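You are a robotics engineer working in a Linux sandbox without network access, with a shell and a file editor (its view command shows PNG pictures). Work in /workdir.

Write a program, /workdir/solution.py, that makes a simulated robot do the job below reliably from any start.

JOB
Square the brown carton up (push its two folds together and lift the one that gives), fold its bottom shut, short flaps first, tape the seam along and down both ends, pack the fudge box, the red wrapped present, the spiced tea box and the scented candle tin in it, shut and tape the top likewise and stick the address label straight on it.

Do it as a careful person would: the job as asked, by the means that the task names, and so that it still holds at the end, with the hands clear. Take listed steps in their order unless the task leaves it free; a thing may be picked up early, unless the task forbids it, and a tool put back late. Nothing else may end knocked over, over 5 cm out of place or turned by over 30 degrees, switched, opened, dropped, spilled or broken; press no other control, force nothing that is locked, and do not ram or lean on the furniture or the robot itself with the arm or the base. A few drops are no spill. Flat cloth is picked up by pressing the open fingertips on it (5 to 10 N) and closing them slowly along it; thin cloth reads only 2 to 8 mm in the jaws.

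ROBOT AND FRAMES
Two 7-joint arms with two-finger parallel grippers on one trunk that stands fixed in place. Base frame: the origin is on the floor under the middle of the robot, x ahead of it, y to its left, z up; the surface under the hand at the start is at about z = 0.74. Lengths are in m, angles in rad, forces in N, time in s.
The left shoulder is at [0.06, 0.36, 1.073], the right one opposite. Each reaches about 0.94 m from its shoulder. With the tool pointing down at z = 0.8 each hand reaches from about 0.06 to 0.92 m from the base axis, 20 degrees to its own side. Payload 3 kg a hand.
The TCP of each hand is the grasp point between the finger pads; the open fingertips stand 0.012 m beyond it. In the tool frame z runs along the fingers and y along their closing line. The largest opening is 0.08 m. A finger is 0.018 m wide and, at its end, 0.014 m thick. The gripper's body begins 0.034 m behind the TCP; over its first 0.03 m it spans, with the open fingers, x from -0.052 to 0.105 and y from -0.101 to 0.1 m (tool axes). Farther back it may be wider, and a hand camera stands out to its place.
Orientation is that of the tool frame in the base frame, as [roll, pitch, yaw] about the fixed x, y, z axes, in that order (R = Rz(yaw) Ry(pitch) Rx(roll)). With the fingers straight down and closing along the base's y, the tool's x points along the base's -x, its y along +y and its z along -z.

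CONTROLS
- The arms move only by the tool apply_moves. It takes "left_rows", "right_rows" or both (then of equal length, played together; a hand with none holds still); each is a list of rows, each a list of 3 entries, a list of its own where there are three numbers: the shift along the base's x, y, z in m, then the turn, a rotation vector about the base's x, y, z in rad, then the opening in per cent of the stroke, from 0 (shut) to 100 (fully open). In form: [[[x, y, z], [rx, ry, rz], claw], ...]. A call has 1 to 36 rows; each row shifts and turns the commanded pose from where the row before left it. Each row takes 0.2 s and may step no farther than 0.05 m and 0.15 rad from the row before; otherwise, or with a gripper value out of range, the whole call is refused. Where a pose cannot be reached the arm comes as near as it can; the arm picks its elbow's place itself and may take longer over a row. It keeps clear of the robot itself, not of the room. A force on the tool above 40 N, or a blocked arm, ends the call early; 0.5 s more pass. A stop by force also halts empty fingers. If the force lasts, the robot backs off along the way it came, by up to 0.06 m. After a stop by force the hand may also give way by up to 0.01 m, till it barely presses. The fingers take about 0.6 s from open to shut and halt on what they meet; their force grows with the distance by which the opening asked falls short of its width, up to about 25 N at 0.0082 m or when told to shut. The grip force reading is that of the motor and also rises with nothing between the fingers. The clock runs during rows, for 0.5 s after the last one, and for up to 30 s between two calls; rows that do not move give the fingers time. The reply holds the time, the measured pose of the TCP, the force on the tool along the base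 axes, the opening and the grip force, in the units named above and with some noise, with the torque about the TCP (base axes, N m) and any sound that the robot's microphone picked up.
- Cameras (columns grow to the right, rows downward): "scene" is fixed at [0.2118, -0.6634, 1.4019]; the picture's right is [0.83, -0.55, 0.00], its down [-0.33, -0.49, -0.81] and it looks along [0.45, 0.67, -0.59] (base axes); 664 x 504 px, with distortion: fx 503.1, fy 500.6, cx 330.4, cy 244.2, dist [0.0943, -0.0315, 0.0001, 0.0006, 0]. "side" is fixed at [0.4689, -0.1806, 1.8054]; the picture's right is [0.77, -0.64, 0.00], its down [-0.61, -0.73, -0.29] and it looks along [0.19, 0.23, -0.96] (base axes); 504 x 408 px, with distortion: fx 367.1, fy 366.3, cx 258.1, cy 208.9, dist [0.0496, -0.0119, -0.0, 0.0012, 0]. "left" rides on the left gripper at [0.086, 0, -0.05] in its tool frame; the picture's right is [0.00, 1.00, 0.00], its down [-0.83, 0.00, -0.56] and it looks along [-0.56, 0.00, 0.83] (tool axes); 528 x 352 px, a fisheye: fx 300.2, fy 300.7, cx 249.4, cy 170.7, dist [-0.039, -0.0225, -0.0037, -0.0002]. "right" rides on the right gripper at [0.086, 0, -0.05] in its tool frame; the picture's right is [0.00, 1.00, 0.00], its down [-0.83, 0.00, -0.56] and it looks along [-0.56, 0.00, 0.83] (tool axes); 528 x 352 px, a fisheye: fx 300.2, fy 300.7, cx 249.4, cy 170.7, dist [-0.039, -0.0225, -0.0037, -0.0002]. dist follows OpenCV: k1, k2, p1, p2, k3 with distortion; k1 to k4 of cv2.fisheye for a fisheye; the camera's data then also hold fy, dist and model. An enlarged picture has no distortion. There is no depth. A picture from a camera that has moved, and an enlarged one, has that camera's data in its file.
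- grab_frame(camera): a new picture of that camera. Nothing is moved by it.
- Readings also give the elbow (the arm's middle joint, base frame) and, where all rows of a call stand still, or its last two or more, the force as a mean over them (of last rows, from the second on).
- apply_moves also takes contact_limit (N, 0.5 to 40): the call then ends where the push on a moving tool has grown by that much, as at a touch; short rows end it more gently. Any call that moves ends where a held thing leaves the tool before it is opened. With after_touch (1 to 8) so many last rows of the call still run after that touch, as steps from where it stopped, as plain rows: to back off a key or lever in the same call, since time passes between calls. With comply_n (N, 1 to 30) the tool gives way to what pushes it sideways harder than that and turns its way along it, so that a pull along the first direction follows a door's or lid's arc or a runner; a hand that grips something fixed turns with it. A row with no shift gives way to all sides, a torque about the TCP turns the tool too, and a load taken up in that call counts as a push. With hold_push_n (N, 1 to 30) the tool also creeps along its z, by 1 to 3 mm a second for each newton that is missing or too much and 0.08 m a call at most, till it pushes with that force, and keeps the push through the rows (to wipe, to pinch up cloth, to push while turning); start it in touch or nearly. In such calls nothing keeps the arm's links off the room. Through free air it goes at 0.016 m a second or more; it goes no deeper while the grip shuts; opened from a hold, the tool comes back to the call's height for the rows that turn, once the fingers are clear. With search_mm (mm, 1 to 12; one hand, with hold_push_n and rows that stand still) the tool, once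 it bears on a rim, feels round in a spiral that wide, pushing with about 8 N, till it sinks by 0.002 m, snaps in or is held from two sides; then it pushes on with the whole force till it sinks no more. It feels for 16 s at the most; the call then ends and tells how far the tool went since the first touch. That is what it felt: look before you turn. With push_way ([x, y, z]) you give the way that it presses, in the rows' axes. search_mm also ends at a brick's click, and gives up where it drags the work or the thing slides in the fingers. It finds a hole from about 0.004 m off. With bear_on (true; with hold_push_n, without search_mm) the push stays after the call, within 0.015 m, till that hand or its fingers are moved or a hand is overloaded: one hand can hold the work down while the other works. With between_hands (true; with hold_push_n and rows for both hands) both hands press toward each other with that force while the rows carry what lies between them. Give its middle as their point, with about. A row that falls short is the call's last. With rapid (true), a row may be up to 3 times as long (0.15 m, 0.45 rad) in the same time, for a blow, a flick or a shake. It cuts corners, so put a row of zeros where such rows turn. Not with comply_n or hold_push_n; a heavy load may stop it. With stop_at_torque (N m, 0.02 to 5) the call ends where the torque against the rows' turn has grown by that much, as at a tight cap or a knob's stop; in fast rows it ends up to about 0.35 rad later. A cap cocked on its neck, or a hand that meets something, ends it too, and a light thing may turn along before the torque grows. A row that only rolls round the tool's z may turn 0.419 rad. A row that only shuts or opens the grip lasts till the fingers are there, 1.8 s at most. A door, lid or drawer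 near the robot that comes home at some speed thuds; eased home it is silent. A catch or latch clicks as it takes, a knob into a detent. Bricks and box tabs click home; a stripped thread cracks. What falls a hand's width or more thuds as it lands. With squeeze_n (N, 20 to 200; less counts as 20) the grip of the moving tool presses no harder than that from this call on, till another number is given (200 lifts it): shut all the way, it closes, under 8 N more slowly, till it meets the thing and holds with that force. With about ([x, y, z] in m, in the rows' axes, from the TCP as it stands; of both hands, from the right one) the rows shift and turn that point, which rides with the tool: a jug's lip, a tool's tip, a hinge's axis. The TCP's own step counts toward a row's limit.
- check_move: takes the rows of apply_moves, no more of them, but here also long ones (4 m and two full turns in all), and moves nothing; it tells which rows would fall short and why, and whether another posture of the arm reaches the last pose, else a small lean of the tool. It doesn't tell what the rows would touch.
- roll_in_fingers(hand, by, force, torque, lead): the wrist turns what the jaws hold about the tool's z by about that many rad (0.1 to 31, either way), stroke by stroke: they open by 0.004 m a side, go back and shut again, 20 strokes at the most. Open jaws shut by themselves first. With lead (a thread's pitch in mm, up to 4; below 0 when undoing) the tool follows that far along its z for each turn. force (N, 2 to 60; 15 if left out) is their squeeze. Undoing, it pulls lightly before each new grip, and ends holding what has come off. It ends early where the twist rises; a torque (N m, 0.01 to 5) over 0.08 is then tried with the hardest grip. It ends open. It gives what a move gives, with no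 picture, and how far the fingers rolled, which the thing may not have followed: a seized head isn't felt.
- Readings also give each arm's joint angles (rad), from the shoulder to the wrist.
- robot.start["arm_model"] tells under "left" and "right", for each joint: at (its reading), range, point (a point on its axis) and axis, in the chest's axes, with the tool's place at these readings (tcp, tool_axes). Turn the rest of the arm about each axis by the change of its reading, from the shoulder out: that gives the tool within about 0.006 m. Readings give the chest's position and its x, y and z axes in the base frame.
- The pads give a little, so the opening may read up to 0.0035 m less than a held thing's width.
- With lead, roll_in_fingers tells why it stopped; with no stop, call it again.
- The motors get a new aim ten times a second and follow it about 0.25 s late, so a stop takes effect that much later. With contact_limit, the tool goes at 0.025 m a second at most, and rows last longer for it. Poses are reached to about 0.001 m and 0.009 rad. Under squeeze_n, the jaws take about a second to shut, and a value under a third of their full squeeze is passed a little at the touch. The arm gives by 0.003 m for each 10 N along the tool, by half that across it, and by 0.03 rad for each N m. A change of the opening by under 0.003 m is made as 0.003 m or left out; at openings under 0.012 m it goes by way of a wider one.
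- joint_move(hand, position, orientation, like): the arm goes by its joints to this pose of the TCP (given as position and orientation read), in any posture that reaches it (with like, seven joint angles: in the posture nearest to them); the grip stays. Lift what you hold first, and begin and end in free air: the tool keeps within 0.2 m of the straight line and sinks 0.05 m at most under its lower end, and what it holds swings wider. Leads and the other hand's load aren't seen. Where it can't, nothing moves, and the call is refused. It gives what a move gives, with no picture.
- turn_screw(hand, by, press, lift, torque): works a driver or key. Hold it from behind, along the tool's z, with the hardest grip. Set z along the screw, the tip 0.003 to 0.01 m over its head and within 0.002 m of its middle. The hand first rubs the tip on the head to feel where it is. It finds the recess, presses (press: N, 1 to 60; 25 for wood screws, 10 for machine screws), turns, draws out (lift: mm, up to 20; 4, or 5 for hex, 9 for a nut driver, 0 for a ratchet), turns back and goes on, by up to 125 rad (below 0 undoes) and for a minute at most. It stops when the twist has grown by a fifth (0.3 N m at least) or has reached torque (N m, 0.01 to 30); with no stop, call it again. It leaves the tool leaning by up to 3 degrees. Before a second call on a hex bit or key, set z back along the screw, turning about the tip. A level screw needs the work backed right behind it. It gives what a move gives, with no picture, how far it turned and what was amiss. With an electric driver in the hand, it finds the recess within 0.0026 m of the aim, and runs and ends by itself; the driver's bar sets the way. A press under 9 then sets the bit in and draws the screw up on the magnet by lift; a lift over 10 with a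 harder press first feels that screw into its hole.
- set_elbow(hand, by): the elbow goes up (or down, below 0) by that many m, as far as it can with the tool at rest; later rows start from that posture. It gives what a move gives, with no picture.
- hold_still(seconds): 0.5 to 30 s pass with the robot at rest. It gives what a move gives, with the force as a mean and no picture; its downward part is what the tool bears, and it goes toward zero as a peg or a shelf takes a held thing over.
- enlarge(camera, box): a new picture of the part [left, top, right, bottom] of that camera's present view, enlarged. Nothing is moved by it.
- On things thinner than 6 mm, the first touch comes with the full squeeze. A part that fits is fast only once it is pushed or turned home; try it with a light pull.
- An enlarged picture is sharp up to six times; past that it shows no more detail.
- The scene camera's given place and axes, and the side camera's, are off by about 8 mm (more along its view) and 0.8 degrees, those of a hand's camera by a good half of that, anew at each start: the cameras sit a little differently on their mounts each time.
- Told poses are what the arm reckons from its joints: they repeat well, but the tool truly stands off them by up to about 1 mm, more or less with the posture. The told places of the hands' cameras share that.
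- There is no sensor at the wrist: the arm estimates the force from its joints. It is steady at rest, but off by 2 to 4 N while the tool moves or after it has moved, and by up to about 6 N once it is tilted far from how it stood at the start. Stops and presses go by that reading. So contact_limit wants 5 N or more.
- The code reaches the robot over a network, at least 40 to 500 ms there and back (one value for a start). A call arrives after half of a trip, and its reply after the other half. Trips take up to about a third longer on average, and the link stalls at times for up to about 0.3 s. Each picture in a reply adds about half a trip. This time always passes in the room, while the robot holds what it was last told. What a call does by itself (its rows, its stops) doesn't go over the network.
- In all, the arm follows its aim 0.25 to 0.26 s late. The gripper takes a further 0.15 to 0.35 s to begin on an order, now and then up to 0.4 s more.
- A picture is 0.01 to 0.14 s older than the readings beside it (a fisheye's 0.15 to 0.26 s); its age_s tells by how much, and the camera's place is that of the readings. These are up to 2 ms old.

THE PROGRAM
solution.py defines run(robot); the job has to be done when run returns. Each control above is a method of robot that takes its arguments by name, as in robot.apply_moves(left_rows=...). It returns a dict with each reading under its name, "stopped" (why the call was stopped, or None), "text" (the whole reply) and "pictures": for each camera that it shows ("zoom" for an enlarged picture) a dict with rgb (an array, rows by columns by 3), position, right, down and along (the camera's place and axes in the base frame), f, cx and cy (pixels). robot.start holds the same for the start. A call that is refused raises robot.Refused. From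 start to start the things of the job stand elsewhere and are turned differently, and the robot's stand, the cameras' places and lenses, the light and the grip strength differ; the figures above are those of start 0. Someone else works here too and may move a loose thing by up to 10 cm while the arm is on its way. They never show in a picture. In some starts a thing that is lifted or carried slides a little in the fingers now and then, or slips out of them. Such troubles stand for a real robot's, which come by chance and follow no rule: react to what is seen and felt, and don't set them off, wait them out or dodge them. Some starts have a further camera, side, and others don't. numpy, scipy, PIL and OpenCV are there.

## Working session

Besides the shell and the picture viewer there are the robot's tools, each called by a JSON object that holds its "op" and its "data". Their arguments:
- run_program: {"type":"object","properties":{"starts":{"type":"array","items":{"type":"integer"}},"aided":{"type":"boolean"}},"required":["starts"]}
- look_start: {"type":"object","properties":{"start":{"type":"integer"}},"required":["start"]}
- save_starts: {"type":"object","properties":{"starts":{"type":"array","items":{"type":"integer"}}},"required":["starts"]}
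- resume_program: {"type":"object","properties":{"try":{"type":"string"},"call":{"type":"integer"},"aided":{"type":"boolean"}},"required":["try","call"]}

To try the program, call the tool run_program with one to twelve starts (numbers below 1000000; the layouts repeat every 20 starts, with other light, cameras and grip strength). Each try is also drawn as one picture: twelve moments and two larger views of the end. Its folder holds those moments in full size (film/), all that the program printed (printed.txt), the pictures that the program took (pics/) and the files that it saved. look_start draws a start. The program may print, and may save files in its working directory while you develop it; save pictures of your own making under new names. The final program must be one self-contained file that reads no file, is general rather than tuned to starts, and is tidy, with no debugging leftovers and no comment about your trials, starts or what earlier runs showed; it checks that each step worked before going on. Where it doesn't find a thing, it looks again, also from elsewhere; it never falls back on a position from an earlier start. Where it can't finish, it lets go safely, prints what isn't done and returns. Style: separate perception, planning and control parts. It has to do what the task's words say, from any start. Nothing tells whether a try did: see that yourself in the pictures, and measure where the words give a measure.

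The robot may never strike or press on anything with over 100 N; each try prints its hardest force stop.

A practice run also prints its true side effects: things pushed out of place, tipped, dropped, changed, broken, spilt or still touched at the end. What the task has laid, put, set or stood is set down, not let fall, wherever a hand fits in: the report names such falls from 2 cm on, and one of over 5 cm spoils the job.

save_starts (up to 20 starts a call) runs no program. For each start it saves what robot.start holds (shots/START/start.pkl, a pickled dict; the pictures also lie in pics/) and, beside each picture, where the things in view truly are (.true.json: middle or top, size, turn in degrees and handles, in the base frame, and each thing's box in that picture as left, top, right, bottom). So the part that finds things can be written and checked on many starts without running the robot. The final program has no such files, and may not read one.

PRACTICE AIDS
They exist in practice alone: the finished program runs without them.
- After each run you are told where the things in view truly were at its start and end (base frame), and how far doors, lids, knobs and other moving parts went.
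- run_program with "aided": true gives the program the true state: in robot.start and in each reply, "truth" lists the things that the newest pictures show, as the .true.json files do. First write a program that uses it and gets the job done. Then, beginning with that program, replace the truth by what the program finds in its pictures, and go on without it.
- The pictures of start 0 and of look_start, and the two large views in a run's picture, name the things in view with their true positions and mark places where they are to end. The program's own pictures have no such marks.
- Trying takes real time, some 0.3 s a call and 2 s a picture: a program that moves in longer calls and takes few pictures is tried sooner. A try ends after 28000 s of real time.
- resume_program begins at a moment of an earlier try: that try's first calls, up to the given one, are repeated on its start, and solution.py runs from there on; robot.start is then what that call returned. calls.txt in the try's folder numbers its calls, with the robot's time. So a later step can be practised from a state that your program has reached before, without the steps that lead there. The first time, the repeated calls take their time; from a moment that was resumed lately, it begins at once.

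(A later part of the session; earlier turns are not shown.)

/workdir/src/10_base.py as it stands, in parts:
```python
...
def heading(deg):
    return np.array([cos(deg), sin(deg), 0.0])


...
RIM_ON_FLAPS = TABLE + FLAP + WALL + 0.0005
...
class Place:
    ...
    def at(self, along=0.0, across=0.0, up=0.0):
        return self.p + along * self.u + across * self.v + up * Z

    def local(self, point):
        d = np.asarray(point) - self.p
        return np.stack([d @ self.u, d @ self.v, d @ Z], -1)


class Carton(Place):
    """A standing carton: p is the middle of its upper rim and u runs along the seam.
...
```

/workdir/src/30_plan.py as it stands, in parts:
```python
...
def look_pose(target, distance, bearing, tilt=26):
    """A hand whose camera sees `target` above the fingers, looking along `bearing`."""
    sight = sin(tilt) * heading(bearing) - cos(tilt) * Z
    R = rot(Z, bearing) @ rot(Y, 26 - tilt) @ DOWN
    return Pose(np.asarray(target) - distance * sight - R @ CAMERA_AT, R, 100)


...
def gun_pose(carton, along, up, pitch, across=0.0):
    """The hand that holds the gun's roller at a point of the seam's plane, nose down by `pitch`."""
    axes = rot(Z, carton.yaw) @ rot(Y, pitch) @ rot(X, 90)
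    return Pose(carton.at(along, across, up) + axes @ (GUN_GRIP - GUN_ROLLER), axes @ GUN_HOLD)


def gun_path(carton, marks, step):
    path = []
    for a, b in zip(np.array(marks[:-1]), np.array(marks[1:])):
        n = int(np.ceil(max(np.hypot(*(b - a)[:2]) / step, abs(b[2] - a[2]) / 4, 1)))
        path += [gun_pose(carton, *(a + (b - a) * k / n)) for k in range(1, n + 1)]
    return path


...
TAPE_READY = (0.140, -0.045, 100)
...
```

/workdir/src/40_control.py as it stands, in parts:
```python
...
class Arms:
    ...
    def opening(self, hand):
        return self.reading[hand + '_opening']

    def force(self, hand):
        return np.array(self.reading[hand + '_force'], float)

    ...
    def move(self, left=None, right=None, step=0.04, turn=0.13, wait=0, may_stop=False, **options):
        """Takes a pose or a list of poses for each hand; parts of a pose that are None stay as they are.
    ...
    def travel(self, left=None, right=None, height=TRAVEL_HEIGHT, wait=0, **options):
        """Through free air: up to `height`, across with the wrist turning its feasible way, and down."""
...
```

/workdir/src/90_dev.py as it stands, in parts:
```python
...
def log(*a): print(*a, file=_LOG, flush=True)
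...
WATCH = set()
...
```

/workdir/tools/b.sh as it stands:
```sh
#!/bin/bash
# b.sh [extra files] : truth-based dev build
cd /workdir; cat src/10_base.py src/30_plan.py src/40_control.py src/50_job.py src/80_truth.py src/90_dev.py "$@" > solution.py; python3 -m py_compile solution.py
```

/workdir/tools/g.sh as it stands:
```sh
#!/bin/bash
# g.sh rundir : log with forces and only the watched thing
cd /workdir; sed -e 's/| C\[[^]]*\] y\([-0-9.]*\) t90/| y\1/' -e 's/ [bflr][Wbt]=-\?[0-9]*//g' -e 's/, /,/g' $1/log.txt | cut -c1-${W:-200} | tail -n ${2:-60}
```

View /workdir/view/m.png

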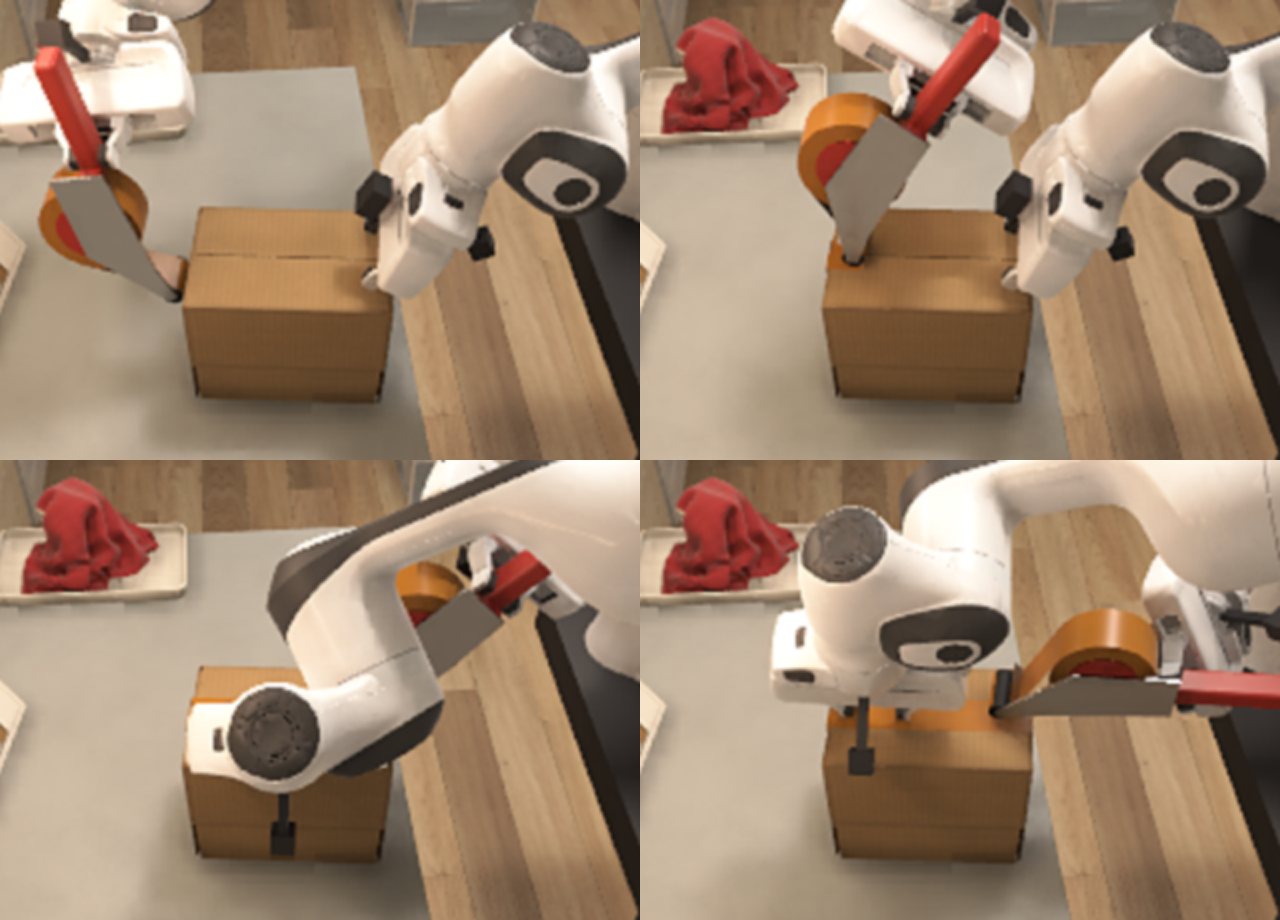

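```bash
cd /workdir && cat > dev/t1.py <<'EOF'
CALL0=79
def roller(c):
    t=FRESH.get('red tape gun')
    return c.local(t['centre'])*1000 if t else None
def main(job,steps):
    a=job.arms; WATCH.add('red tape gun')
    c=job.carton=Carton((0.5815,-0.084,RIM_ON_FLAPS),-8)
    a.aim['right']=gun_pose(c,0.075,0.010,60)._replace(grip=0)
    def go(*m,step=0.004,**o):
        log('  ->',m[-1],o); a.move(right=gun_path(c,[go.at,*m],step),wait=3,**o); go.at=m[-1]
    go.at=u=(0.075,0.010,60); u=0.075
    for z in (0.012,0.014,0.016,0.018,0.020,0.023): go((u,z,60))
    for gap in (0.010,0.015,0.020,0.026,0.032):
        go((u,0.023,60),(u-gap,0.023,60)); u-=gap
        go((u,0.011,60),(u-0.010,0.011,60)); u-=0.010
    go((u,0.03,60)); go((u,0.04,60)); go((u,0.05,60));go((u,0.06,60));go((u,0.07,60))
EOF
tools/b.sh dev/t1.py
```

```text
(no output)
```

{"op": "resume_program", "data": {"try": "055_start1", "call": 79, "aided": true}}

```text
start 1: the program ran to its end; ended at 253 s after 21 calls; force stops 0; side effects: parcel front bottom is still touched; tape gun is still touched; picture: runs/056_start1/film.png
truly, at the start (base frame, m): brown carton middle [0.631, -0.094, 0.742], turned -76.0 degrees; fudge box middle [0.65, 0.204, 0.761], turned 5.0 degrees; brown carton inside top [0.588, -0.105, 0.818], turned -76.0 degrees; red wrapped present middle [0.54, 0.284, 0.763], turned 7.0 degrees; spiced tea box middle [0.64, 0.295, 0.765], turned 10.0 degrees; scented candle tin middle [0.552, 0.191, 0.764], turned -83.0 degrees; address label middle [0.764, 0.203, 0.815], turned -104.0 degrees; plywood mat middle [0.596, 0.243, 0.743], turned -83.0 degrees; brown carton back bottom flap middle [0.581, -0.261, 0.751], turned to 0.0 degrees (shut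 90.0, open 0.0); label feeder middle [0.789, 0.197, 0.777], turned -104.0 degrees; brown carton front bottom flap middle [0.545, -0.115, 0.742], turned to 0.0 degrees (shut 90.0, open 0.0); brown carton back wall middle [0.667, -0.24, 0.751], turned to 178.0 degrees (shut 90.0, open 0.0); brown carton left bottom flap middle [0.54, -0.08, 0.748], turned to 0.0 degrees (shut 90.0, open 0.0); brown carton left wall middle [0.623, -0.06, 0.748], turned to 2.0 degrees (shut 90.0, open 0.0); brown carton back top flap middle [0.753, -0.218, 0.751], turned to 0.0 degrees (shut 90.0, open 0.0); red tape gun middle [0.649, -0.42, 0.769], turned 10.0 degrees
truly, at the end (base frame, m): brown carton middle [0.596, -0.006, 0.866], turned 173.0 degrees; fudge box middle [0.65, 0.204, 0.761], turned 5.0 degrees; brown carton inside top [0.587, -0.082, 0.911], turned 173.0 degrees; red wrapped present middle [0.54, 0.284, 0.763], turned 7.0 degrees; spiced tea box middle [0.64, 0.295, 0.765], turned 10.0 degrees; scented candle tin middle [0.552, 0.191, 0.764], turned -83.0 degrees; address label middle [0.764, 0.203, 0.815], turned -104.0 degrees; brown carton front bottom flap middle [0.591, -0.044, 0.917], turned to 90.3 degrees (shut 90.0, open 0.0); red tape gun middle [0.478, -0.069, 1.129], turned -9.0 degrees; brown carton right bottom flap middle [0.512, -0.074, 0.913], turned to 90.0 degrees (shut 90.0, open 0.0); brown carton left bottom flap middle [0.659, -0.09, 0.913], turned to 90.0 degrees (shut 90.0, open 0.0); brown carton back bottom flap middle [0.58, -0.12, 0.917], turned to 90.3 degrees (shut 90.0, open 0.0); brown carton right wall middle [0.474, -0.069, 0.866], turned to 88.8 degrees (shut 90.0, open 0.0); brown carton left wall middle [0.697, -0.095, 0.866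], turned to 88.8 degrees (shut 90.0, open 0.0); brown carton back wall middle [0.575, -0.158, 0.866], turned to 91.2 degrees (shut 90.0, open 0.0); brown carton front top flap middle [0.595, -0.008, 0.778], turned to 3.5 degrees (shut 90.0, open 0.0)
truly, parts that move: brown carton back bottom flap turns from 90 (shut) to 0 (open) degrees: 0 at the start, 0 to 90.3 on the way, 90.3 at the end; brown carton front bottom flap turns from 90 (shut) to 0 (open) degrees: 0 at the start, 0 to 90.3 on the way, 90.3 at the end; brown carton back wall turns from 90 (shut) to 0 (open) degrees: 178 at the start, 91.1 to 178 on the way, 91.2 at the end; brown carton left bottom flap turns from 90 (shut) to 0 (open) degrees: 0 at the start, 0 to 90 on the way, 90 at the end; brown carton left wall turns from 90 (shut) to 0 (open) degrees: 2 at the start, 2 to 88.9 on the way, 88.8 at the end; brown carton back top flap turns from 90 (shut) to 0 (open) degrees: 0 at the start, -2.1 to 0 on the way, -1.7 at the end; brown carton right bottom flap turns from 90 (shut) to 0 (open) degrees: 90 at the start, 90 to 90 on the way, 90 at the end; brown carton right wall turns from 90 (shut) to 0 (open) degrees: 87.6 at the start, 87.6 to 88.9 on the way, 88.8 at the end
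```

```bash
cd /workdir && W=240 tools/g.sh runs/056_start1 | sed 's/L\[.*o47.9//' | paste - - | cut -c1-150
```

```text
  -> (0.075,0.012,60) {}	80 t205   R[2,-1,1] o22.8 | y173.0 gun[0.631,-0.091,1.076] y-8.0 t90
  -> (0.075,0.014,60) {}	81 t207   R[-1,0,0] o22.4 | y173.0 gun[0.63,-0.091,1.077] y-8.0 t90
  -> (0.075,0.016,60) {}	82 t208   R[0,0,-1] o22.4 | y173.0 gun[0.63,-0.091,1.077] y-8.0 t90
  -> (0.075,0.018,60) {}	83 t210   R[1,0,-3] o22.0 | y173.0 gun[0.629,-0.091,1.078] y-8.0 t90 heard: rip
  -> (0.075,0.02,60) {}	84 t212   R[1,3,-5] o22.0 | y173.0 gun[0.629,-0.091,1.079] y-8.0 t90
  -> (0.075,0.023,60) {}	85 t214   R[1,0,-6] o22.0 | y173.0 gun[0.63,-0.091,1.083] y-8.0 t90
  -> (0.065,0.023,60) {}	86 t216   R[-1,1,-7] o22.0 | y173.0 gun[0.619,-0.09,1.083] y-8.0 t90
  -> (0.055,0.011,60) {}	87 t218   R[1,-1,4] o22.0 | y173.0 gun[0.611,-0.088,1.077] y-8.0 t90
  -> (0.04,0.023,60) {}	88 t221   R[0,0,-6] o22.0 | y173.0 gun[0.595,-0.086,1.083] y-8.0 t90 heard: rip
  -> (0.03,0.011,60) {}	89 t224   R[0,-1,2] o22.0 | y173.0 gun[0.586,-0.085,1.077] y-8.0 t90 heard: rip
  -> (0.009999999999999998,0.023,60) {}	90 t227   R[0,1,-4] o22.0 | y173.0 gun[0.565,-0.082,1.082] y-8.0 t90
  -> (-1.734723475976807e-18,0.011,60) {}	91 t230   R[2,1,4] o22.0 | y173.0 gun[0.557,-0.08,1.077] y-8.0 t90 heard: rip
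  -> (-0.026000000000000002,0.023,60) {}	92 t233   R[0,-2,-7] o22.0 | y173.0 gun[0.529,-0.077,1.083] y-8.0 t90
  -> (-0.036000000000000004,0.011,60) {}	93 t236   R[0,0,4] o22.0 | y173.0 gun[0.521,-0.076,1.077] y-8.0 t90 heard: rip
  -> (-0.068,0.023,60) {}	94 t240   R[0,0,-4] o22.0 | y173.0 gun[0.487,-0.071,1.083] y-8.0 t90 heard: rip
  -> (-0.078,0.011,60) {}	95 t242   R[1,0,5] o22.0 | y173.0 gun[0.479,-0.069,1.077] y-8.0 t90 heard: rip
  -> (-0.078,0.03,60) {}	96 t245   R[-1,0,-8] o22.0 | y173.0 gun[0.477,-0.069,1.089] y-9.0 t90
  -> (-0.078,0.04,60) {}	97 t247   R[0,1,-5] o22.0 | y173.0 gun[0.477,-0.069,1.1] y-9.0 t90
  -> (-0.078,0.05,60) {}	98 t249   R[0,0,-6] o22.0 | y173.0 gun[0.477,-0.069,1.109] y-9.0 t90
  -> (-0.078,0.06,60) {}	99 t251   R[0,-1,-8] o22.0 | y173.0 gun[0.477,-0.069,1.119] y-9.0 t90
  -> (-0.078,0.07,60) {}	100 t253   R[0,2,-6] o22.0 | y173.0 gun[0.478,-0.069,1.129] y-9.0 t90
```

```bash
cd /workdir && cat > dev/t1.py <<'EOF'
CALL0=72
def main(job,steps):
    a=job.arms; WATCH.add('red tape gun')
    c=job.carton=Carton((0.5815,-0.084,RIM_ON_FLAPS),-8)
    a.aim['right']=gun_pose(c,*TAPE_READY)._replace(grip=0)
    def go(*m,step=0.004,**o):
        log('  ->',np.round(m[-1],3),o); a.move(right=gun_path(c,[go.at,*m],step),wait=3,**o); go.at=m[-1]
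    go.at=TAPE_READY
    go((0.14,-0.075,112)); z=-0.075
    for u in (0.130,0.127,0.125,0.123,0.121,0.119,0.117):
        go((u,z,112),(u,z+0.009,112)); z+=0.009
    go((0.117,0.002,105))
    go((0.117,0.008,85),(0.115,0.012,72))
    go((0.112,0.014,62),(0.09,0.014,62))
    a.robot.grab_frame(camera='side')
    go((0.09,0.04,62),(0.06,0.07,62),(0.0,0.12,62),step=0.01)
    a.travel(right=look_pose(c.at(0.11, 0, -0.03), 0.27, 115, 50)._replace(grip=None),wait=1) if 0 else None
EOF
tools/b.sh dev/t1.py
```

```text
(no output)
```

{"op": "resume_program", "data": {"try": "055_start1", "call": 72, "aided": true}}

```text
start 1: the program ran to its end; ended at 217 s after 13 calls; force stops 0; side effects: parcel back bottom is still touched; parcel front bottom is still touched; tape gun is still touched; picture: runs/057_start1/film.png
truly, at the start (base frame, m): brown carton middle [0.631, -0.094, 0.742], turned -76.0 degrees; fudge box middle [0.65, 0.204, 0.761], turned 5.0 degrees; brown carton inside top [0.588, -0.105, 0.818], turned -76.0 degrees; red wrapped present middle [0.54, 0.284, 0.763], turned 7.0 degrees; spiced tea box middle [0.64, 0.295, 0.765], turned 10.0 degrees; scented candle tin middle [0.552, 0.191, 0.764], turned -83.0 degrees; address label middle [0.764, 0.203, 0.815], turned -104.0 degrees; plywood mat middle [0.596, 0.243, 0.743], turned -83.0 degrees; brown carton back bottom flap middle [0.581, -0.261, 0.751], turned to 0.0 degrees (shut 90.0, open 0.0); label feeder middle [0.789, 0.197, 0.777], turned -104.0 degrees; brown carton front bottom flap middle [0.545, -0.115, 0.742], turned to 0.0 degrees (shut 90.0, open 0.0); brown carton back wall middle [0.667, -0.24, 0.751], turned to 178.0 degrees (shut 90.0, open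 0.0); brown carton left bottom flap middle [0.54, -0.08, 0.748], turned to 0.0 degrees (shut 90.0, open 0.0); brown carton left wall middle [0.623, -0.06, 0.748], turned to 2.0 degrees (shut 90.0, open 0.0); brown carton back top flap middle [0.753, -0.218, 0.751], turned to 0.0 degrees (shut 90.0, open 0.0); red tape gun middle [0.649, -0.42, 0.769], turned 10.0 degrees
truly, at the end (base frame, m): brown carton middle [0.595, -0.004, 0.866], turned 174.0 degrees; fudge box middle [0.65, 0.204, 0.761], turned 5.0 degrees; brown carton inside top [0.587, -0.08, 0.911], turned 174.0 degrees; red wrapped present middle [0.54, 0.284, 0.763], turned 7.0 degrees; spiced tea box middle [0.64, 0.295, 0.765], turned 10.0 degrees; scented candle tin middle [0.552, 0.191, 0.764], turned -83.0 degrees; address label middle [0.764, 0.203, 0.815], turned -104.0 degrees; brown carton right bottom flap middle [0.512, -0.072, 0.913], turned to 90.0 degrees (shut 90.0, open 0.0); brown carton right wall middle [0.474, -0.067, 0.866], turned to 88.9 degrees (shut 90.0, open 0.0); red tape gun middle [0.561, -0.081, 1.181], turned -7.0 degrees; brown carton back bottom flap middle [0.579, -0.118, 0.917], turned to 90.3 degrees (shut 90.0, open 0.0); brown carton front bottom flap middle [0.591, -0.041, 0.917], turned to 90.3 degrees (shut 90.0, open 0.0); brown carton back wall middle [0.575, -0.156, 0.867], turned to 91.1 degrees (shut 90.0, open 0.0); brown carton right top flap middle [0.475, -0.067, 0.781], turned to 0.6 degrees (shut 90.0, open 0.0); brown carton left bottom flap middle [0.658, -0.087, 0.913], turned to 90.0 degrees (shut 90.0, open 0.0); brown carton front top flap middle [0.595, -0.007, 0.778], turned to 5.1 degrees (shut 90.0, open 0.0)
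truly, parts that move: brown carton back bottom flap turns from 90 (shut) to 0 (open) degrees: 0 at the start, 0 to 90.3 on the way, 90.3 at the end; brown carton front bottom flap turns from 90 (shut) to 0 (open) degrees: 0 at the start, 0 to 90.3 on the way, 90.3 at the end; brown carton back wall turns from 90 (shut) to 0 (open) degrees: 178 at the start, 91.1 to 178 on the way, 91.1 at the end; brown carton left bottom flap turns from 90 (shut) to 0 (open) degrees: 0 at the start, 0 to 90 on the way, 90 at the end; brown carton left wall turns from 90 (shut) to 0 (open) degrees: 2 at the start, 2 to 88.9 on the way, 88.9 at the end; brown carton back top flap turns from 90 (shut) to 0 (open) degrees: 0 at the start, -2.1 to 0 on the way, -1.6 at the end; brown carton right bottom flap turns from 90 (shut) to 0 (open) degrees: 90 at the start, 90 to 90 on the way, 90 at the end; brown carton right wall turns from 90 (shut) to 0 (open) degrees: 87.6 at the start, 87.6 to 88.9 on the way, 88.9 at the end
```

```bash
cd /workdir && W=240 tools/g.sh runs/057_start1 | sed 's/L\[.*o71.4//' | paste - - | cut -c1-150
```

```text
  -> [  0.14   -0.075 112.   ] {}	73 t187   R[2,0,-6] o22.0 | y174.0 gun[0.817,-0.116,0.95] y170.0 t90
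  -> [  0.13   -0.066 112.   ] {}	74 t189   R[0,0,-7] o22.0 | y174.0 gun[0.808,-0.115,0.959] y171.0 t90
  -> [  0.127  -0.057 112.   ] {}	75 t192   R[3,1,-8] o22.0 | y174.0 gun[0.805,-0.115,0.967] y171.0 t90
  -> [  0.125  -0.048 112.   ] {}	76 t194   R[3,1,-8] o22.0 | y174.0 gun[0.804,-0.115,0.977] y171.0 t90
  -> [  0.123  -0.039 112.   ] {}	77 t196   R[4,0,-6] o22.4 | y174.0 gun[0.803,-0.115,0.986] y171.0 t90
  -> [  0.121  -0.03  112.   ] {}	78 t198   R[5,1,-7] o22.4 | y174.0 gun[0.801,-0.115,0.995] y171.0 t91 heard: rip
  -> [  0.119  -0.021 112.   ] {}	79 t201   R[4,0,-8] o22.8 | y174.0 gun[0.8,-0.115,1.004] y171.0 t91
  -> [  0.117  -0.012 112.   ] {}	80 t203   R[4,1,-5] o22.8 | y174.0 gun[0.798,-0.115,1.013] y171.0 t90 heard: rip
  -> [  0.117   0.002 105.   ] {}	81 t205   R[3,-2,-6] o23.2 | y174.0 gun[0.784,-0.112,1.039] y171.0 t90
  -> [ 0.115  0.012 72.   ] {}	82 t209   R[5,0,-4] o22.0 | y174.0 gun[0.701,-0.101,1.076] y-8.0 t90 heard: rip,rip
  -> [ 0.09   0.014 62.   ] {}	83 t212   R[3,0,0] o22.0 | y174.0 gun[0.65,-0.094,1.079] y-8.0 t90 heard: rip
84 grab_frame side [] C[0.595,-0.003,0.866] y174.0 t90 gun[0.65,-0.094,1.079] y-8.0 t90	  -> [ 0.    0.12 62.  ] {}
85 t217   R[1,1,-7] o22.0 | y174.0 gun[0.561,-0.081,1.181] y-7.0 t90 heard: snap	
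```

```bash
cd /workdir && cat > dev/t1.py <<'EOF'
CALL0=72
def main(job,steps):
    a=job.arms; WATCH.add('red tape gun')
    c=job.carton=Carton((0.5815,-0.084,RIM_ON_FLAPS),-8)
    a.aim['right']=gun_pose(c,*TAPE_READY)._replace(grip=0)
    out=open('o.txt','w')
    def go(*m,step=0.004,yaw=0,show=True,wait=4):
        cc=Carton(c.at(m[-1][0])-m[-1][0]*heading(c.yaw+yaw),c.yaw+yaw); a.heard=''
        a.move(right=gun_path(cc,[go.at,*m],step),wait=wait); go.at=m[-1]
        if show: print(yaw,np.round(m[-1],4),'F',np.round([a.force('right')@c.u,a.force('right')[2]],1),'Tq %.2f'%(np.array(a.reading['right_torque'])@c.v),'o%.1f'%(a.opening('right')*1000),a.heard,file=out,flush=True)
        return a.heard
    go.at=TAPE_READY
    for yaw in (0,3,-3):
        go((0.14,-0.05,104),yaw=yaw)
        for u in np.arange(0.127,0.112,-0.0015):
            if 'rip' in go((u,-0.05,104),yaw=yaw): break
        go((0.16,-0.05,104),(0.19,0.06,90),step=0.02,yaw=yaw)
    go((0.14,0.05,70),(0.095,0.03,60),step=0.02)
    for z in np.arange(0.020,0.008,-0.001):
        if 'rip' in go((0.095,z,60)): break
EOF
tools/b.sh dev/t1.py
```

```text
(no output)
```

{"op": "resume_program", "data": {"try": "055_start1", "call": 72, "aided": true}}

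```text
start 1: the program ran to its end; ended at 275 s after 38 calls; force stops 0; side effects: parcel back bottom is still touched; parcel front bottom is still touched; tape gun is still touched; picture: runs/058_start1/film.png
truly, at the start (base frame, m): brown carton middle [0.631, -0.094, 0.742], turned -76.0 degrees; fudge box middle [0.65, 0.204, 0.761], turned 5.0 degrees; brown carton inside top [0.588, -0.105, 0.818], turned -76.0 degrees; red wrapped present middle [0.54, 0.284, 0.763], turned 7.0 degrees; spiced tea box middle [0.64, 0.295, 0.765], turned 10.0 degrees; scented candle tin middle [0.552, 0.191, 0.764], turned -83.0 degrees; address label middle [0.764, 0.203, 0.815], turned -104.0 degrees; plywood mat middle [0.596, 0.243, 0.743], turned -83.0 degrees; brown carton back bottom flap middle [0.581, -0.261, 0.751], turned to 0.0 degrees (shut 90.0, open 0.0); label feeder middle [0.789, 0.197, 0.777], turned -104.0 degrees; brown carton front bottom flap middle [0.545, -0.115, 0.742], turned to 0.0 degrees (shut 90.0, open 0.0); brown carton back wall middle [0.667, -0.24, 0.751], turned to 178.0 degrees (shut 90.0, open 0.0); brown carton left bottom flap middle [0.54, -0.08, 0.748], turned to 0.0 degrees (shut 90.0, open 0.0); brown carton left wall middle [0.623, -0.06, 0.748], turned to 2.0 degrees (shut 90.0, open 0.0); brown carton back top flap middle [0.753, -0.218, 0.751], turned to 0.0 degrees (shut 90.0, open 0.0); red tape gun middle [0.649, -0.42, 0.769], turned 10.0 degrees
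truly, at the end (base frame, m): brown carton middle [0.595, -0.003, 0.866], turned 174.0 degrees; fudge box middle [0.65, 0.204, 0.761], turned 5.0 degrees; brown carton inside top [0.586, -0.08, 0.911], turned 174.0 degrees; red wrapped present middle [0.54, 0.284, 0.763], turned 7.0 degrees; spiced tea box middle [0.64, 0.295, 0.765], turned 10.0 degrees; scented candle tin middle [0.552, 0.191, 0.764], turned -83.0 degrees; address label middle [0.764, 0.203, 0.815], turned -104.0 degrees; brown carton right bottom flap middle [0.512, -0.072, 0.913], turned to 90.0 degrees (shut 90.0, open 0.0); brown carton right wall middle [0.474, -0.067, 0.866], turned to 88.9 degrees (shut 90.0, open 0.0); red tape gun middle [0.65, -0.095, 1.078], turned -8.0 degrees; brown carton back bottom flap middle [0.579, -0.118, 0.917], turned to 90.3 degrees (shut 90.0, open 0.0); brown carton front bottom flap middle [0.591, -0.041, 0.917], turned to 90.3 degrees (shut 90.0, open 0.0); brown carton back wall middle [0.575, -0.156, 0.866], turned to 91.1 degrees (shut 90.0, open 0.0); brown carton right top flap middle [0.474, -0.067, 0.781], turned to 0.6 degrees (shut 90.0, open 0.0); brown carton left bottom flap middle [0.658, -0.087, 0.913], turned to 90.0 degrees (shut 90.0, open 0.0); brown carton front top flap middle [0.595, -0.007, 0.778], turned to 4.9 degrees (shut 90.0, open 0.0)
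truly, parts that move: brown carton back bottom flap turns from 90 (shut) to 0 (open) degrees: 0 at the start, 0 to 90.3 on the way, 90.3 at the end; brown carton front bottom flap turns from 90 (shut) to 0 (open) degrees: 0 at the start, 0 to 90.3 on the way, 90.3 at the end; brown carton back wall turns from 90 (shut) to 0 (open) degrees: 178 at the start, 91.1 to 178 on the way, 91.1 at the end; brown carton left bottom flap turns from 90 (shut) to 0 (open) degrees: 0 at the start, 0 to 90 on the way, 90 at the end; brown carton left wall turns from 90 (shut) to 0 (open) degrees: 2 at the start, 2 to 88.9 on the way, 88.9 at the end; brown carton back top flap turns from 90 (shut) to 0 (open) degrees: 0 at the start, -2.1 to 0 on the way, -1.5 at the end; brown carton right bottom flap turns from 90 (shut) to 0 (open) degrees: 90 at the start, 90 to 90 on the way, 90 at the end; brown carton right wall turns from 90 (shut) to 0 (open) degrees: 87.6 at the start, 87.6 to 88.9 on the way, 88.9 at the end
```

```bash
cd /workdir && cat runs/058_start1/o.txt | tr -s ' '; tail -3 runs/058_start1/log.txt | cut -c1-200
```

```text
0 [ 0.14 -0.05 104. ] F [-1.2 -7. ] Tq 0.41 o22.0 
0 [ 0.127 -0.05 104. ] F [ 4.1 -4.7] Tq -0.01 o22.0 
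0 [ 0.1255 -0.05 104. ] F [ 2.9 -5.5] Tq -0.21 o22.0 
0 [ 0.124 -0.05 104. ] F [ 3.5 -6.5] Tq -0.25 o22.0 
0 [ 0.1225 -0.05 104. ] F [ 4.8 -5.7] Tq -0.22 o22.0 
0 [ 0.121 -0.05 104. ] F [ 4. -6.1] Tq -0.21 o22.4 
0 [ 0.1195 -0.05 104. ] F [ 5.1 -6.1] Tq -0.14 o22.4 
0 [ 0.118 -0.05 104. ] F [ 4.7 -5.8] Tq -0.25 o22.4 
0 [ 0.1165 -0.05 104. ] F [ 4.3 -6.1] Tq -0.31 o22.8 
0 [ 0.115 -0.05 104. ] F [ 4.7 -4.6] Tq -0.28 o22.8 
0 [ 0.1135 -0.05 104. ] F [ 6.2 -6.2] Tq -0.16 o23.2 
0 [ 0.19 0.06 90. ] F [ 2. -7.2] Tq 0.44 o22.0 
3 [ 0.14 -0.05 104. ] F [ 0.9 -4.3] Tq 0.49 o22.0 
3 [ 0.127 -0.05 104. ] F [ 2.3 -5.7] Tq -0.11 o22.0 
3 [ 0.1255 -0.05 104. ] F [ 3.5 -4.1] Tq -0.19 o22.0 
3 [ 0.124 -0.05 104. ] F [ 6.1 -5.3] Tq -0.20 o22.0 
3 [ 0.1225 -0.05 104. ] F [ 6.3 -5.5] Tq -0.20 o22.0 
3 [ 0.121 -0.05 104. ] F [ 4.9 -5.4] Tq -0.27 o22.4 
3 [ 0.1195 -0.05 104. ] F [ 5.7 -5.6] Tq -0.24 o22.4 
3 [ 0.118 -0.05 104. ] F [ 5.8 -5. ] Tq -0.29 o22.8 
3 [ 0.1165 -0.05 104. ] F [ 6.5 -8.4] Tq -0.16 o22.8 
3 [ 0.115 -0.05 104. ] F [ 5.7 -7.2] Tq -0.23 o23.2 
3 [ 0.1135 -0.05 104. ] F [ 4.6 -5.1] Tq -0.36 o23.2 
3 [ 0.19 0.06 90. ] F [ 1.8 -6.3] Tq 0.62 o22.0 
-3 [ 0.14 -0.05 104. ] F [-0.6 -5. ] Tq 0.37 o22.0 
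-3 [ 0.127 -0.05 104. ] F [ 4. -7.] Tq -0.02 o22.0 
-3 [ 0.1255 -0.05 104. ] F [ 3.5 -6.2] Tq -0.05 o22.0 
-3 [ 0.124 -0.05 104. ] F [ 4.3 -4.5] Tq -0.16 o22.0 
-3 [ 0.1225 -0.05 104. ] F [ 5.3 -5.3] Tq -0.16 o22.0 
-3 [ 0.121 -0.05 104. ] F [ 4.8 -6.6] Tq -0.29 o22.4 
-3 [ 0.1195 -0.05 104. ] F [ 5.5 -4.8] Tq -0.27 o22.4 
-3 [ 0.118 -0.05 104. ] F [ 4.6 -5.6] Tq -0.33 o22.4 
-3 [ 0.1165 -0.05 104. ] F [ 5.9 -6.1] Tq -0.24 o22.8 
-3 [ 0.115 -0.05 104. ] F [ 5.6 -5.5] Tq -0.31 o23.2 
-3 [ 0.1135 -0.05 104. ] F [ 5.5 -5.8] Tq -0.36 o23.2 
-3 [ 0.19 0.06 90. ] F [ 0. -6.6] Tq 0.50 o22.0 
0 [ 0.095 0.03 60. ] F [-1. -5.1] Tq 0.62 o22.0 
0 [ 0.095 0.02 60. ] F [ 0.4 -2.9] Tq 0.53 o22.0 heard: rip
108 t270  L[0, -3, 17] o71.4 R[0, 0, -7] o22.0 | C[0.595, -0.003, 0.866] y174.0 t90 bW=91 bb=90 bt=-1 fb=90 lb=90 rW=89 rb=90 rt=1 gun[0.818, -0.122, 1.11] y-44.0 t90
109 t273  L[0, -3, 17] o71.4 R[-1, -1, -5] o22.0 | C[0.595, -0.003, 0.866] y174.0 t90 bW=91 bb=90 bt=-2 fb=90 lb=90 rW=89 rb=90 rt=1 gun[0.65, -0.096, 1.087] y-7.0 t90
110 t275  L[0, -3, 17] o71.4 R[0, 0, -3] o22.0 | C[0.595, -0.003, 0.866] y174.0 t90 bW=91 bb=90 bt=-2 fb=90 lb=90 rW=89 rb=90 rt=1 gun[0.65, -0.095, 1.078] y-8.0 t90 heard: rip
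```

```bash
cd /workdir && python3 - <<'EOF'
s=open('dev/t1.py').read()
a=s.index("    for yaw in (0,3,-3):")
s=s[:a]+'''    for th in (135,125,116,108):
        go((0.16,-0.05,th),(0.14,-0.05,th),step=0.02)
        for u in (0.129,0.127,0.125,0.122,0.119):
            if 'rip' in go((u,-0.05,th)): break
        u-=0.002
        for z in (-0.035,-0.02,-0.005): go((u,z,th))
        go((0.16,0.0,th-10),(0.19,0.10,90),step=0.02)
'''
open('dev/t1.py','w').write(s)
EOF
tools/b.sh dev/t1.py
```

```text
(no output)
```

{"op": "resume_program", "data": {"try": "055_start1", "call": 72, "aided": true}}

```text
start 1: the program ran to its end; ended at 186 s after 1 calls; force stops 0; side effects: parcel back bottom is still touched; parcel front bottom is still touched; tape gun is still touched; picture: runs/059_start1/film.png
truly, at the start (base frame, m): brown carton middle [0.631, -0.094, 0.742], turned -76.0 degrees; fudge box middle [0.65, 0.204, 0.761], turned 5.0 degrees; brown carton inside top [0.588, -0.105, 0.818], turned -76.0 degrees; red wrapped present middle [0.54, 0.284, 0.763], turned 7.0 degrees; spiced tea box middle [0.64, 0.295, 0.765], turned 10.0 degrees; scented candle tin middle [0.552, 0.191, 0.764], turned -83.0 degrees; address label middle [0.764, 0.203, 0.815], turned -104.0 degrees; plywood mat middle [0.596, 0.243, 0.743], turned -83.0 degrees; brown carton back bottom flap middle [0.581, -0.261, 0.751], turned to 0.0 degrees (shut 90.0, open 0.0); label feeder middle [0.789, 0.197, 0.777], turned -104.0 degrees; brown carton front bottom flap middle [0.545, -0.115, 0.742], turned to 0.0 degrees (shut 90.0, open 0.0); brown carton back wall middle [0.667, -0.24, 0.751], turned to 178.0 degrees (shut 90.0, open 0.0); brown carton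 left bottom flap middle [0.54, -0.08, 0.748], turned to 0.0 degrees (shut 90.0, open 0.0); brown carton left wall middle [0.623, -0.06, 0.748], turned to 2.0 degrees (shut 90.0, open 0.0); brown carton back top flap middle [0.753, -0.218, 0.751], turned to 0.0 degrees (shut 90.0, open 0.0); red tape gun middle [0.649, -0.42, 0.769], turned 10.0 degrees
truly, at the end (base frame, m): brown carton middle [0.595, -0.003, 0.867], turned 174.0 degrees; fudge box middle [0.65, 0.204, 0.761], turned 5.0 degrees; brown carton inside top [0.586, -0.08, 0.911], turned 174.0 degrees; red wrapped present middle [0.54, 0.284, 0.763], turned 7.0 degrees; spiced tea box middle [0.64, 0.295, 0.765], turned 10.0 degrees; scented candle tin middle [0.552, 0.191, 0.764], turned -83.0 degrees; address label middle [0.764, 0.203, 0.815], turned -104.0 degrees; brown carton right bottom flap middle [0.512, -0.072, 0.913], turned to 90.0 degrees (shut 90.0, open 0.0); brown carton right wall middle [0.474, -0.067, 0.866], turned to 88.9 degrees (shut 90.0, open 0.0); red tape gun middle [0.85, -0.12, 0.955], turned 172.0 degrees; brown carton back bottom flap middle [0.579, -0.118, 0.917], turned to 90.3 degrees (shut 90.0, open 0.0); brown carton front bottom flap middle [0.591, -0.041, 0.917], turned to 90.3 degrees (shut 90.0, open 0.0); brown carton back wall middle [0.575, -0.156, 0.867], turned to 91.1 degrees (shut 90.0, open 0.0); brown carton right top flap middle [0.475, -0.067, 0.781], turned to 0.6 degrees (shut 90.0, open 0.0); brown carton left bottom flap middle [0.658, -0.087, 0.914], turned to 90.0 degrees (shut 90.0, open 0.0); brown carton back top flap middle [0.576, -0.157, 0.778], turned to -1.8 degrees (shut 90.0, open 0.0)
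truly, parts that move: brown carton back bottom flap turns from 90 (shut) to 0 (open) degrees: 0 at the start, 0 to 90.3 on the way, 90.3 at the end; brown carton front bottom flap turns from 90 (shut) to 0 (open) degrees: 0 at the start, 0 to 90.3 on the way, 90.3 at the end; brown carton back wall turns from 90 (shut) to 0 (open) degrees: 178 at the start, 91.1 to 178 on the way, 91.1 at the end; brown carton left bottom flap turns from 90 (shut) to 0 (open) degrees: 0 at the start, 0 to 90 on the way, 90 at the end; brown carton left wall turns from 90 (shut) to 0 (open) degrees: 2 at the start, 2 to 2 on the way, 2 at the end; brown carton back top flap turns from 90 (shut) to 0 (open) degrees: 0 at the start, -2.1 to 0 on the way, -1.8 at the end; brown carton right bottom flap turns from 90 (shut) to 0 (open) degrees: 90 at the start, 90 to 90 on the way, 90 at the end; brown carton right wall turns from 90 (shut) to 0 (open) degrees: 87.6 at the start, 87.6 to 88.9 on the way, 88.9 at the end
<run_path>.Trouble: a pose was out of reach
```

```bash
cd /workdir && cat runs/059_start1/o.txt | tr -s ' '; tail -1 runs/059_start1/log.txt | cut -c1-200
```

```text
(no output)
```

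```bash
cd /workdir && head -1 runs/059_start1/log.txt | cut -c150-500; sed -i 's/for th in (135,125,116,108):/for th in (124,118,112,106):/; s/go((0.16,-0.05,th),(0.14,-0.05,th),step=0.02)/go((0.145,-0.03,105),(0.138,-0.05,th),step=0.02)/' dev/t1.py; tools/b.sh dev/t1.py
```

```text
.954] y172.0 t90 right hand out of reach, approached as far as the arm can: row 7 (row 7: the arm is stretched; short by 0.015 m and 0.07 rad)
```

{"op": "resume_program", "data": {"try": "055_start1", "call": 72, "aided": true}}

```text
start 1: the program ran to its end; ended at 280 s after 40 calls; force stops 0; side effects: parcel back bottom is still touched; parcel front bottom is still touched; tape gun is still touched; picture: runs/060_start1/film.png
truly, at the start (base frame, m): brown carton middle [0.631, -0.094, 0.742], turned -76.0 degrees; fudge box middle [0.65, 0.204, 0.761], turned 5.0 degrees; brown carton inside top [0.588, -0.105, 0.818], turned -76.0 degrees; red wrapped present middle [0.54, 0.284, 0.763], turned 7.0 degrees; spiced tea box middle [0.64, 0.295, 0.765], turned 10.0 degrees; scented candle tin middle [0.552, 0.191, 0.764], turned -83.0 degrees; address label middle [0.764, 0.203, 0.815], turned -104.0 degrees; plywood mat middle [0.596, 0.243, 0.743], turned -83.0 degrees; brown carton back bottom flap middle [0.581, -0.261, 0.751], turned to 0.0 degrees (shut 90.0, open 0.0); label feeder middle [0.789, 0.197, 0.777], turned -104.0 degrees; brown carton front bottom flap middle [0.545, -0.115, 0.742], turned to 0.0 degrees (shut 90.0, open 0.0); brown carton back wall middle [0.667, -0.24, 0.751], turned to 178.0 degrees (shut 90.0, open 0.0); brown carton left bottom flap middle [0.54, -0.08, 0.748], turned to 0.0 degrees (shut 90.0, open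 0.0); brown carton left wall middle [0.623, -0.06, 0.748], turned to 2.0 degrees (shut 90.0, open 0.0); brown carton back top flap middle [0.753, -0.218, 0.751], turned to 0.0 degrees (shut 90.0, open 0.0); red tape gun middle [0.649, -0.42, 0.769], turned 10.0 degrees
truly, at the end (base frame, m): brown carton middle [0.595, -0.003, 0.866], turned 174.0 degrees; fudge box middle [0.65, 0.204, 0.761], turned 5.0 degrees; brown carton inside top [0.586, -0.079, 0.911], turned 174.0 degrees; red wrapped present middle [0.54, 0.284, 0.763], turned 7.0 degrees; spiced tea box middle [0.64, 0.295, 0.765], turned 10.0 degrees; scented candle tin middle [0.552, 0.191, 0.764], turned -83.0 degrees; address label middle [0.764, 0.203, 0.815], turned -104.0 degrees; brown carton right bottom flap middle [0.512, -0.072, 0.913], turned to 90.0 degrees (shut 90.0, open 0.0); brown carton right wall middle [0.474, -0.067, 0.866], turned to 88.8 degrees (shut 90.0, open 0.0); red tape gun middle [0.818, -0.117, 1.148], turned -126.0 degrees; brown carton back bottom flap middle [0.579, -0.118, 0.917], turned to 90.3 degrees (shut 90.0, open 0.0); brown carton front bottom flap middle [0.591, -0.041, 0.917], turned to 90.3 degrees (shut 90.0, open 0.0); brown carton back wall middle [0.575, -0.156, 0.866], turned to 91.2 degrees (shut 90.0, open 0.0); brown carton right top flap middle [0.474, -0.067, 0.781], turned to 0.6 degrees (shut 90.0, open 0.0); brown carton left bottom flap middle [0.658, -0.087, 0.913], turned to 90.0 degrees (shut 90.0, open 0.0); brown carton front top flap middle [0.595, -0.007, 0.778], turned to 4.9 degrees (shut 90.0, open 0.0)
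truly, parts that move: brown carton back bottom flap turns from 90 (shut) to 0 (open) degrees: 0 at the start, 0 to 90.3 on the way, 90.3 at the end; brown carton front bottom flap turns from 90 (shut) to 0 (open) degrees: 0 at the start, 0 to 90.3 on the way, 90.3 at the end; brown carton back wall turns from 90 (shut) to 0 (open) degrees: 178 at the start, 91.1 to 178 on the way, 91.2 at the end; brown carton left bottom flap turns from 90 (shut) to 0 (open) degrees: 0 at the start, 0 to 90 on the way, 90 at the end; brown carton left wall turns from 90 (shut) to 0 (open) degrees: 2 at the start, 2 to 88.9 on the way, 88.9 at the end; brown carton back top flap turns from 90 (shut) to 0 (open) degrees: 0 at the start, -2.1 to 0 on the way, -1.5 at the end; brown carton right bottom flap turns from 90 (shut) to 0 (open) degrees: 90 at the start, 90 to 90 on the way, 90 at the end; brown carton right wall turns from 90 (shut) to 0 (open) degrees: 87.6 at the start, 87.6 to 88.9 on the way, 88.8 at the end
```

```bash
cd /workdir && cat runs/060_start1/o.txt | tr -s ' '; tail -1 runs/060_start1/log.txt | cut -c1-200
```

```text
0 [ 0.138 -0.05 124. ] F [ 0.2 -4.9] Tq 0.38 o22.0 
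0 [ 0.129 -0.05 124. ] F [ 4.1 -6.7] Tq 0.22 o22.0 
0 [ 0.127 -0.05 124. ] F [ 5. -8.] Tq 0.00 o22.0 
0 [ 0.125 -0.05 124. ] F [ 3.8 -5.8] Tq -0.22 o22.0 
0 [ 0.122 -0.05 124. ] F [ 5. -5.2] Tq -0.18 o22.4 
0 [ 0.119 -0.05 124. ] F [ 3.9 -5.4] Tq -0.22 o22.8 
0 [ 0.117 -0.035 124. ] F [ 4.8 -7.7] Tq -0.22 o23.2 
0 [ 0.117 -0.02 124. ] F [ 4.2 -7.4] Tq -0.28 o23.2 heard: rip
0 [ 0.117 -0.005 124. ] F [ 3.7 -7.5] Tq -0.37 o23.2 
0 [ 0.19 0.1 90. ] F [-1.1 -6. ] Tq 0.48 o22.0 heard: snap
0 [ 0.138 -0.05 118. ] F [-0.8 -5.5] Tq 0.41 o22.0 
0 [ 0.129 -0.05 118. ] F [ 3.5 -4.3] Tq 0.13 o22.0 
0 [ 0.127 -0.05 118. ] F [ 5.2 -5.9] Tq -0.01 o22.0 
0 [ 0.125 -0.05 118. ] F [ 4.7 -5.7] Tq -0.10 o22.0 
0 [ 0.122 -0.05 118. ] F [ 2.8 -7.5] Tq -0.29 o22.4 
0 [ 0.119 -0.05 118. ] F [ 4.9 -6.2] Tq -0.20 o22.8 
0 [ 0.117 -0.035 118. ] F [ 6.1 -7.5] Tq -0.16 o23.2 
0 [ 0.117 -0.02 118. ] F [ 5.4 -6.2] Tq -0.12 o23.2 heard: rip
0 [ 0.117 -0.005 118. ] F [ 3.6 -6.7] Tq -0.26 o23.2 
0 [ 0.19 0.1 90. ] F [ 0.8 -5.6] Tq 0.53 o22.0 heard: snap
0 [ 0.138 -0.05 112. ] F [-0.4 -5.7] Tq 0.38 o22.0 
0 [ 0.129 -0.05 112. ] F [ 3.8 -5.8] Tq 0.07 o22.0 
0 [ 0.127 -0.05 112. ] F [ 4.2 -5.9] Tq -0.03 o22.0 
0 [ 0.125 -0.05 112. ] F [ 6.3 -3.8] Tq -0.18 o22.0 
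0 [ 0.122 -0.05 112. ] F [ 4.7 -6.6] Tq -0.19 o22.4 
0 [ 0.119 -0.05 112. ] F [ 6.5 -6.2] Tq -0.21 o22.8 
0 [ 0.117 -0.035 112. ] F [ 5.4 -5.9] Tq -0.08 o23.2 
0 [ 0.117 -0.02 112. ] F [ 3.7 -6.4] Tq -0.16 o23.2 
0 [ 0.117 -0.005 112. ] F [ 6.1 -7.8] Tq -0.12 o23.2 
0 [ 0.19 0.1 90. ] F [-0.7 -6.2] Tq 0.53 o22.0 
0 [ 0.138 -0.05 106. ] F [-0.6 -5.9] Tq 0.39 o22.0 
0 [ 0.129 -0.05 106. ] F [ 3.5 -7.5] Tq 0.13 o22.0 
0 [ 0.127 -0.05 106. ] F [ 4.6 -7.3] Tq -0.10 o22.0 
0 [ 0.125 -0.05 106. ] F [ 4. -8.8] Tq -0.18 o22.0 
0 [ 0.122 -0.05 106. ] F [ 4.4 -7. ] Tq -0.30 o22.4 
0 [ 0.119 -0.05 106. ] F [ 6.2 -5.3] Tq -0.16 o22.4 
0 [ 0.117 -0.035 106. ] F [ 5.1 -8.1] Tq -0.20 o22.8 heard: rip
0 [ 0.117 -0.02 106. ] F [ 4. -6.3] Tq -0.14 o22.8 
0 [ 0.117 -0.005 106. ] F [ 4.6 -5.4] Tq -0.33 o22.8 
0 [ 0.19 0.1 90. ] F [-1.8 -5.4] Tq 0.42 o22.0 heard: snap
112 t280  L[3, -1, 16] o71.4 R[-2, -1, -5] o22.0 | C[0.595, -0.003, 0.866] y174.0 t90 bW=91 bb=90 bt=-2 fb=90 lb=90 rW=89 rb=90 rt=1 gun[0.818, -0.117, 1.148] y-125.0 t90 heard: snap
```

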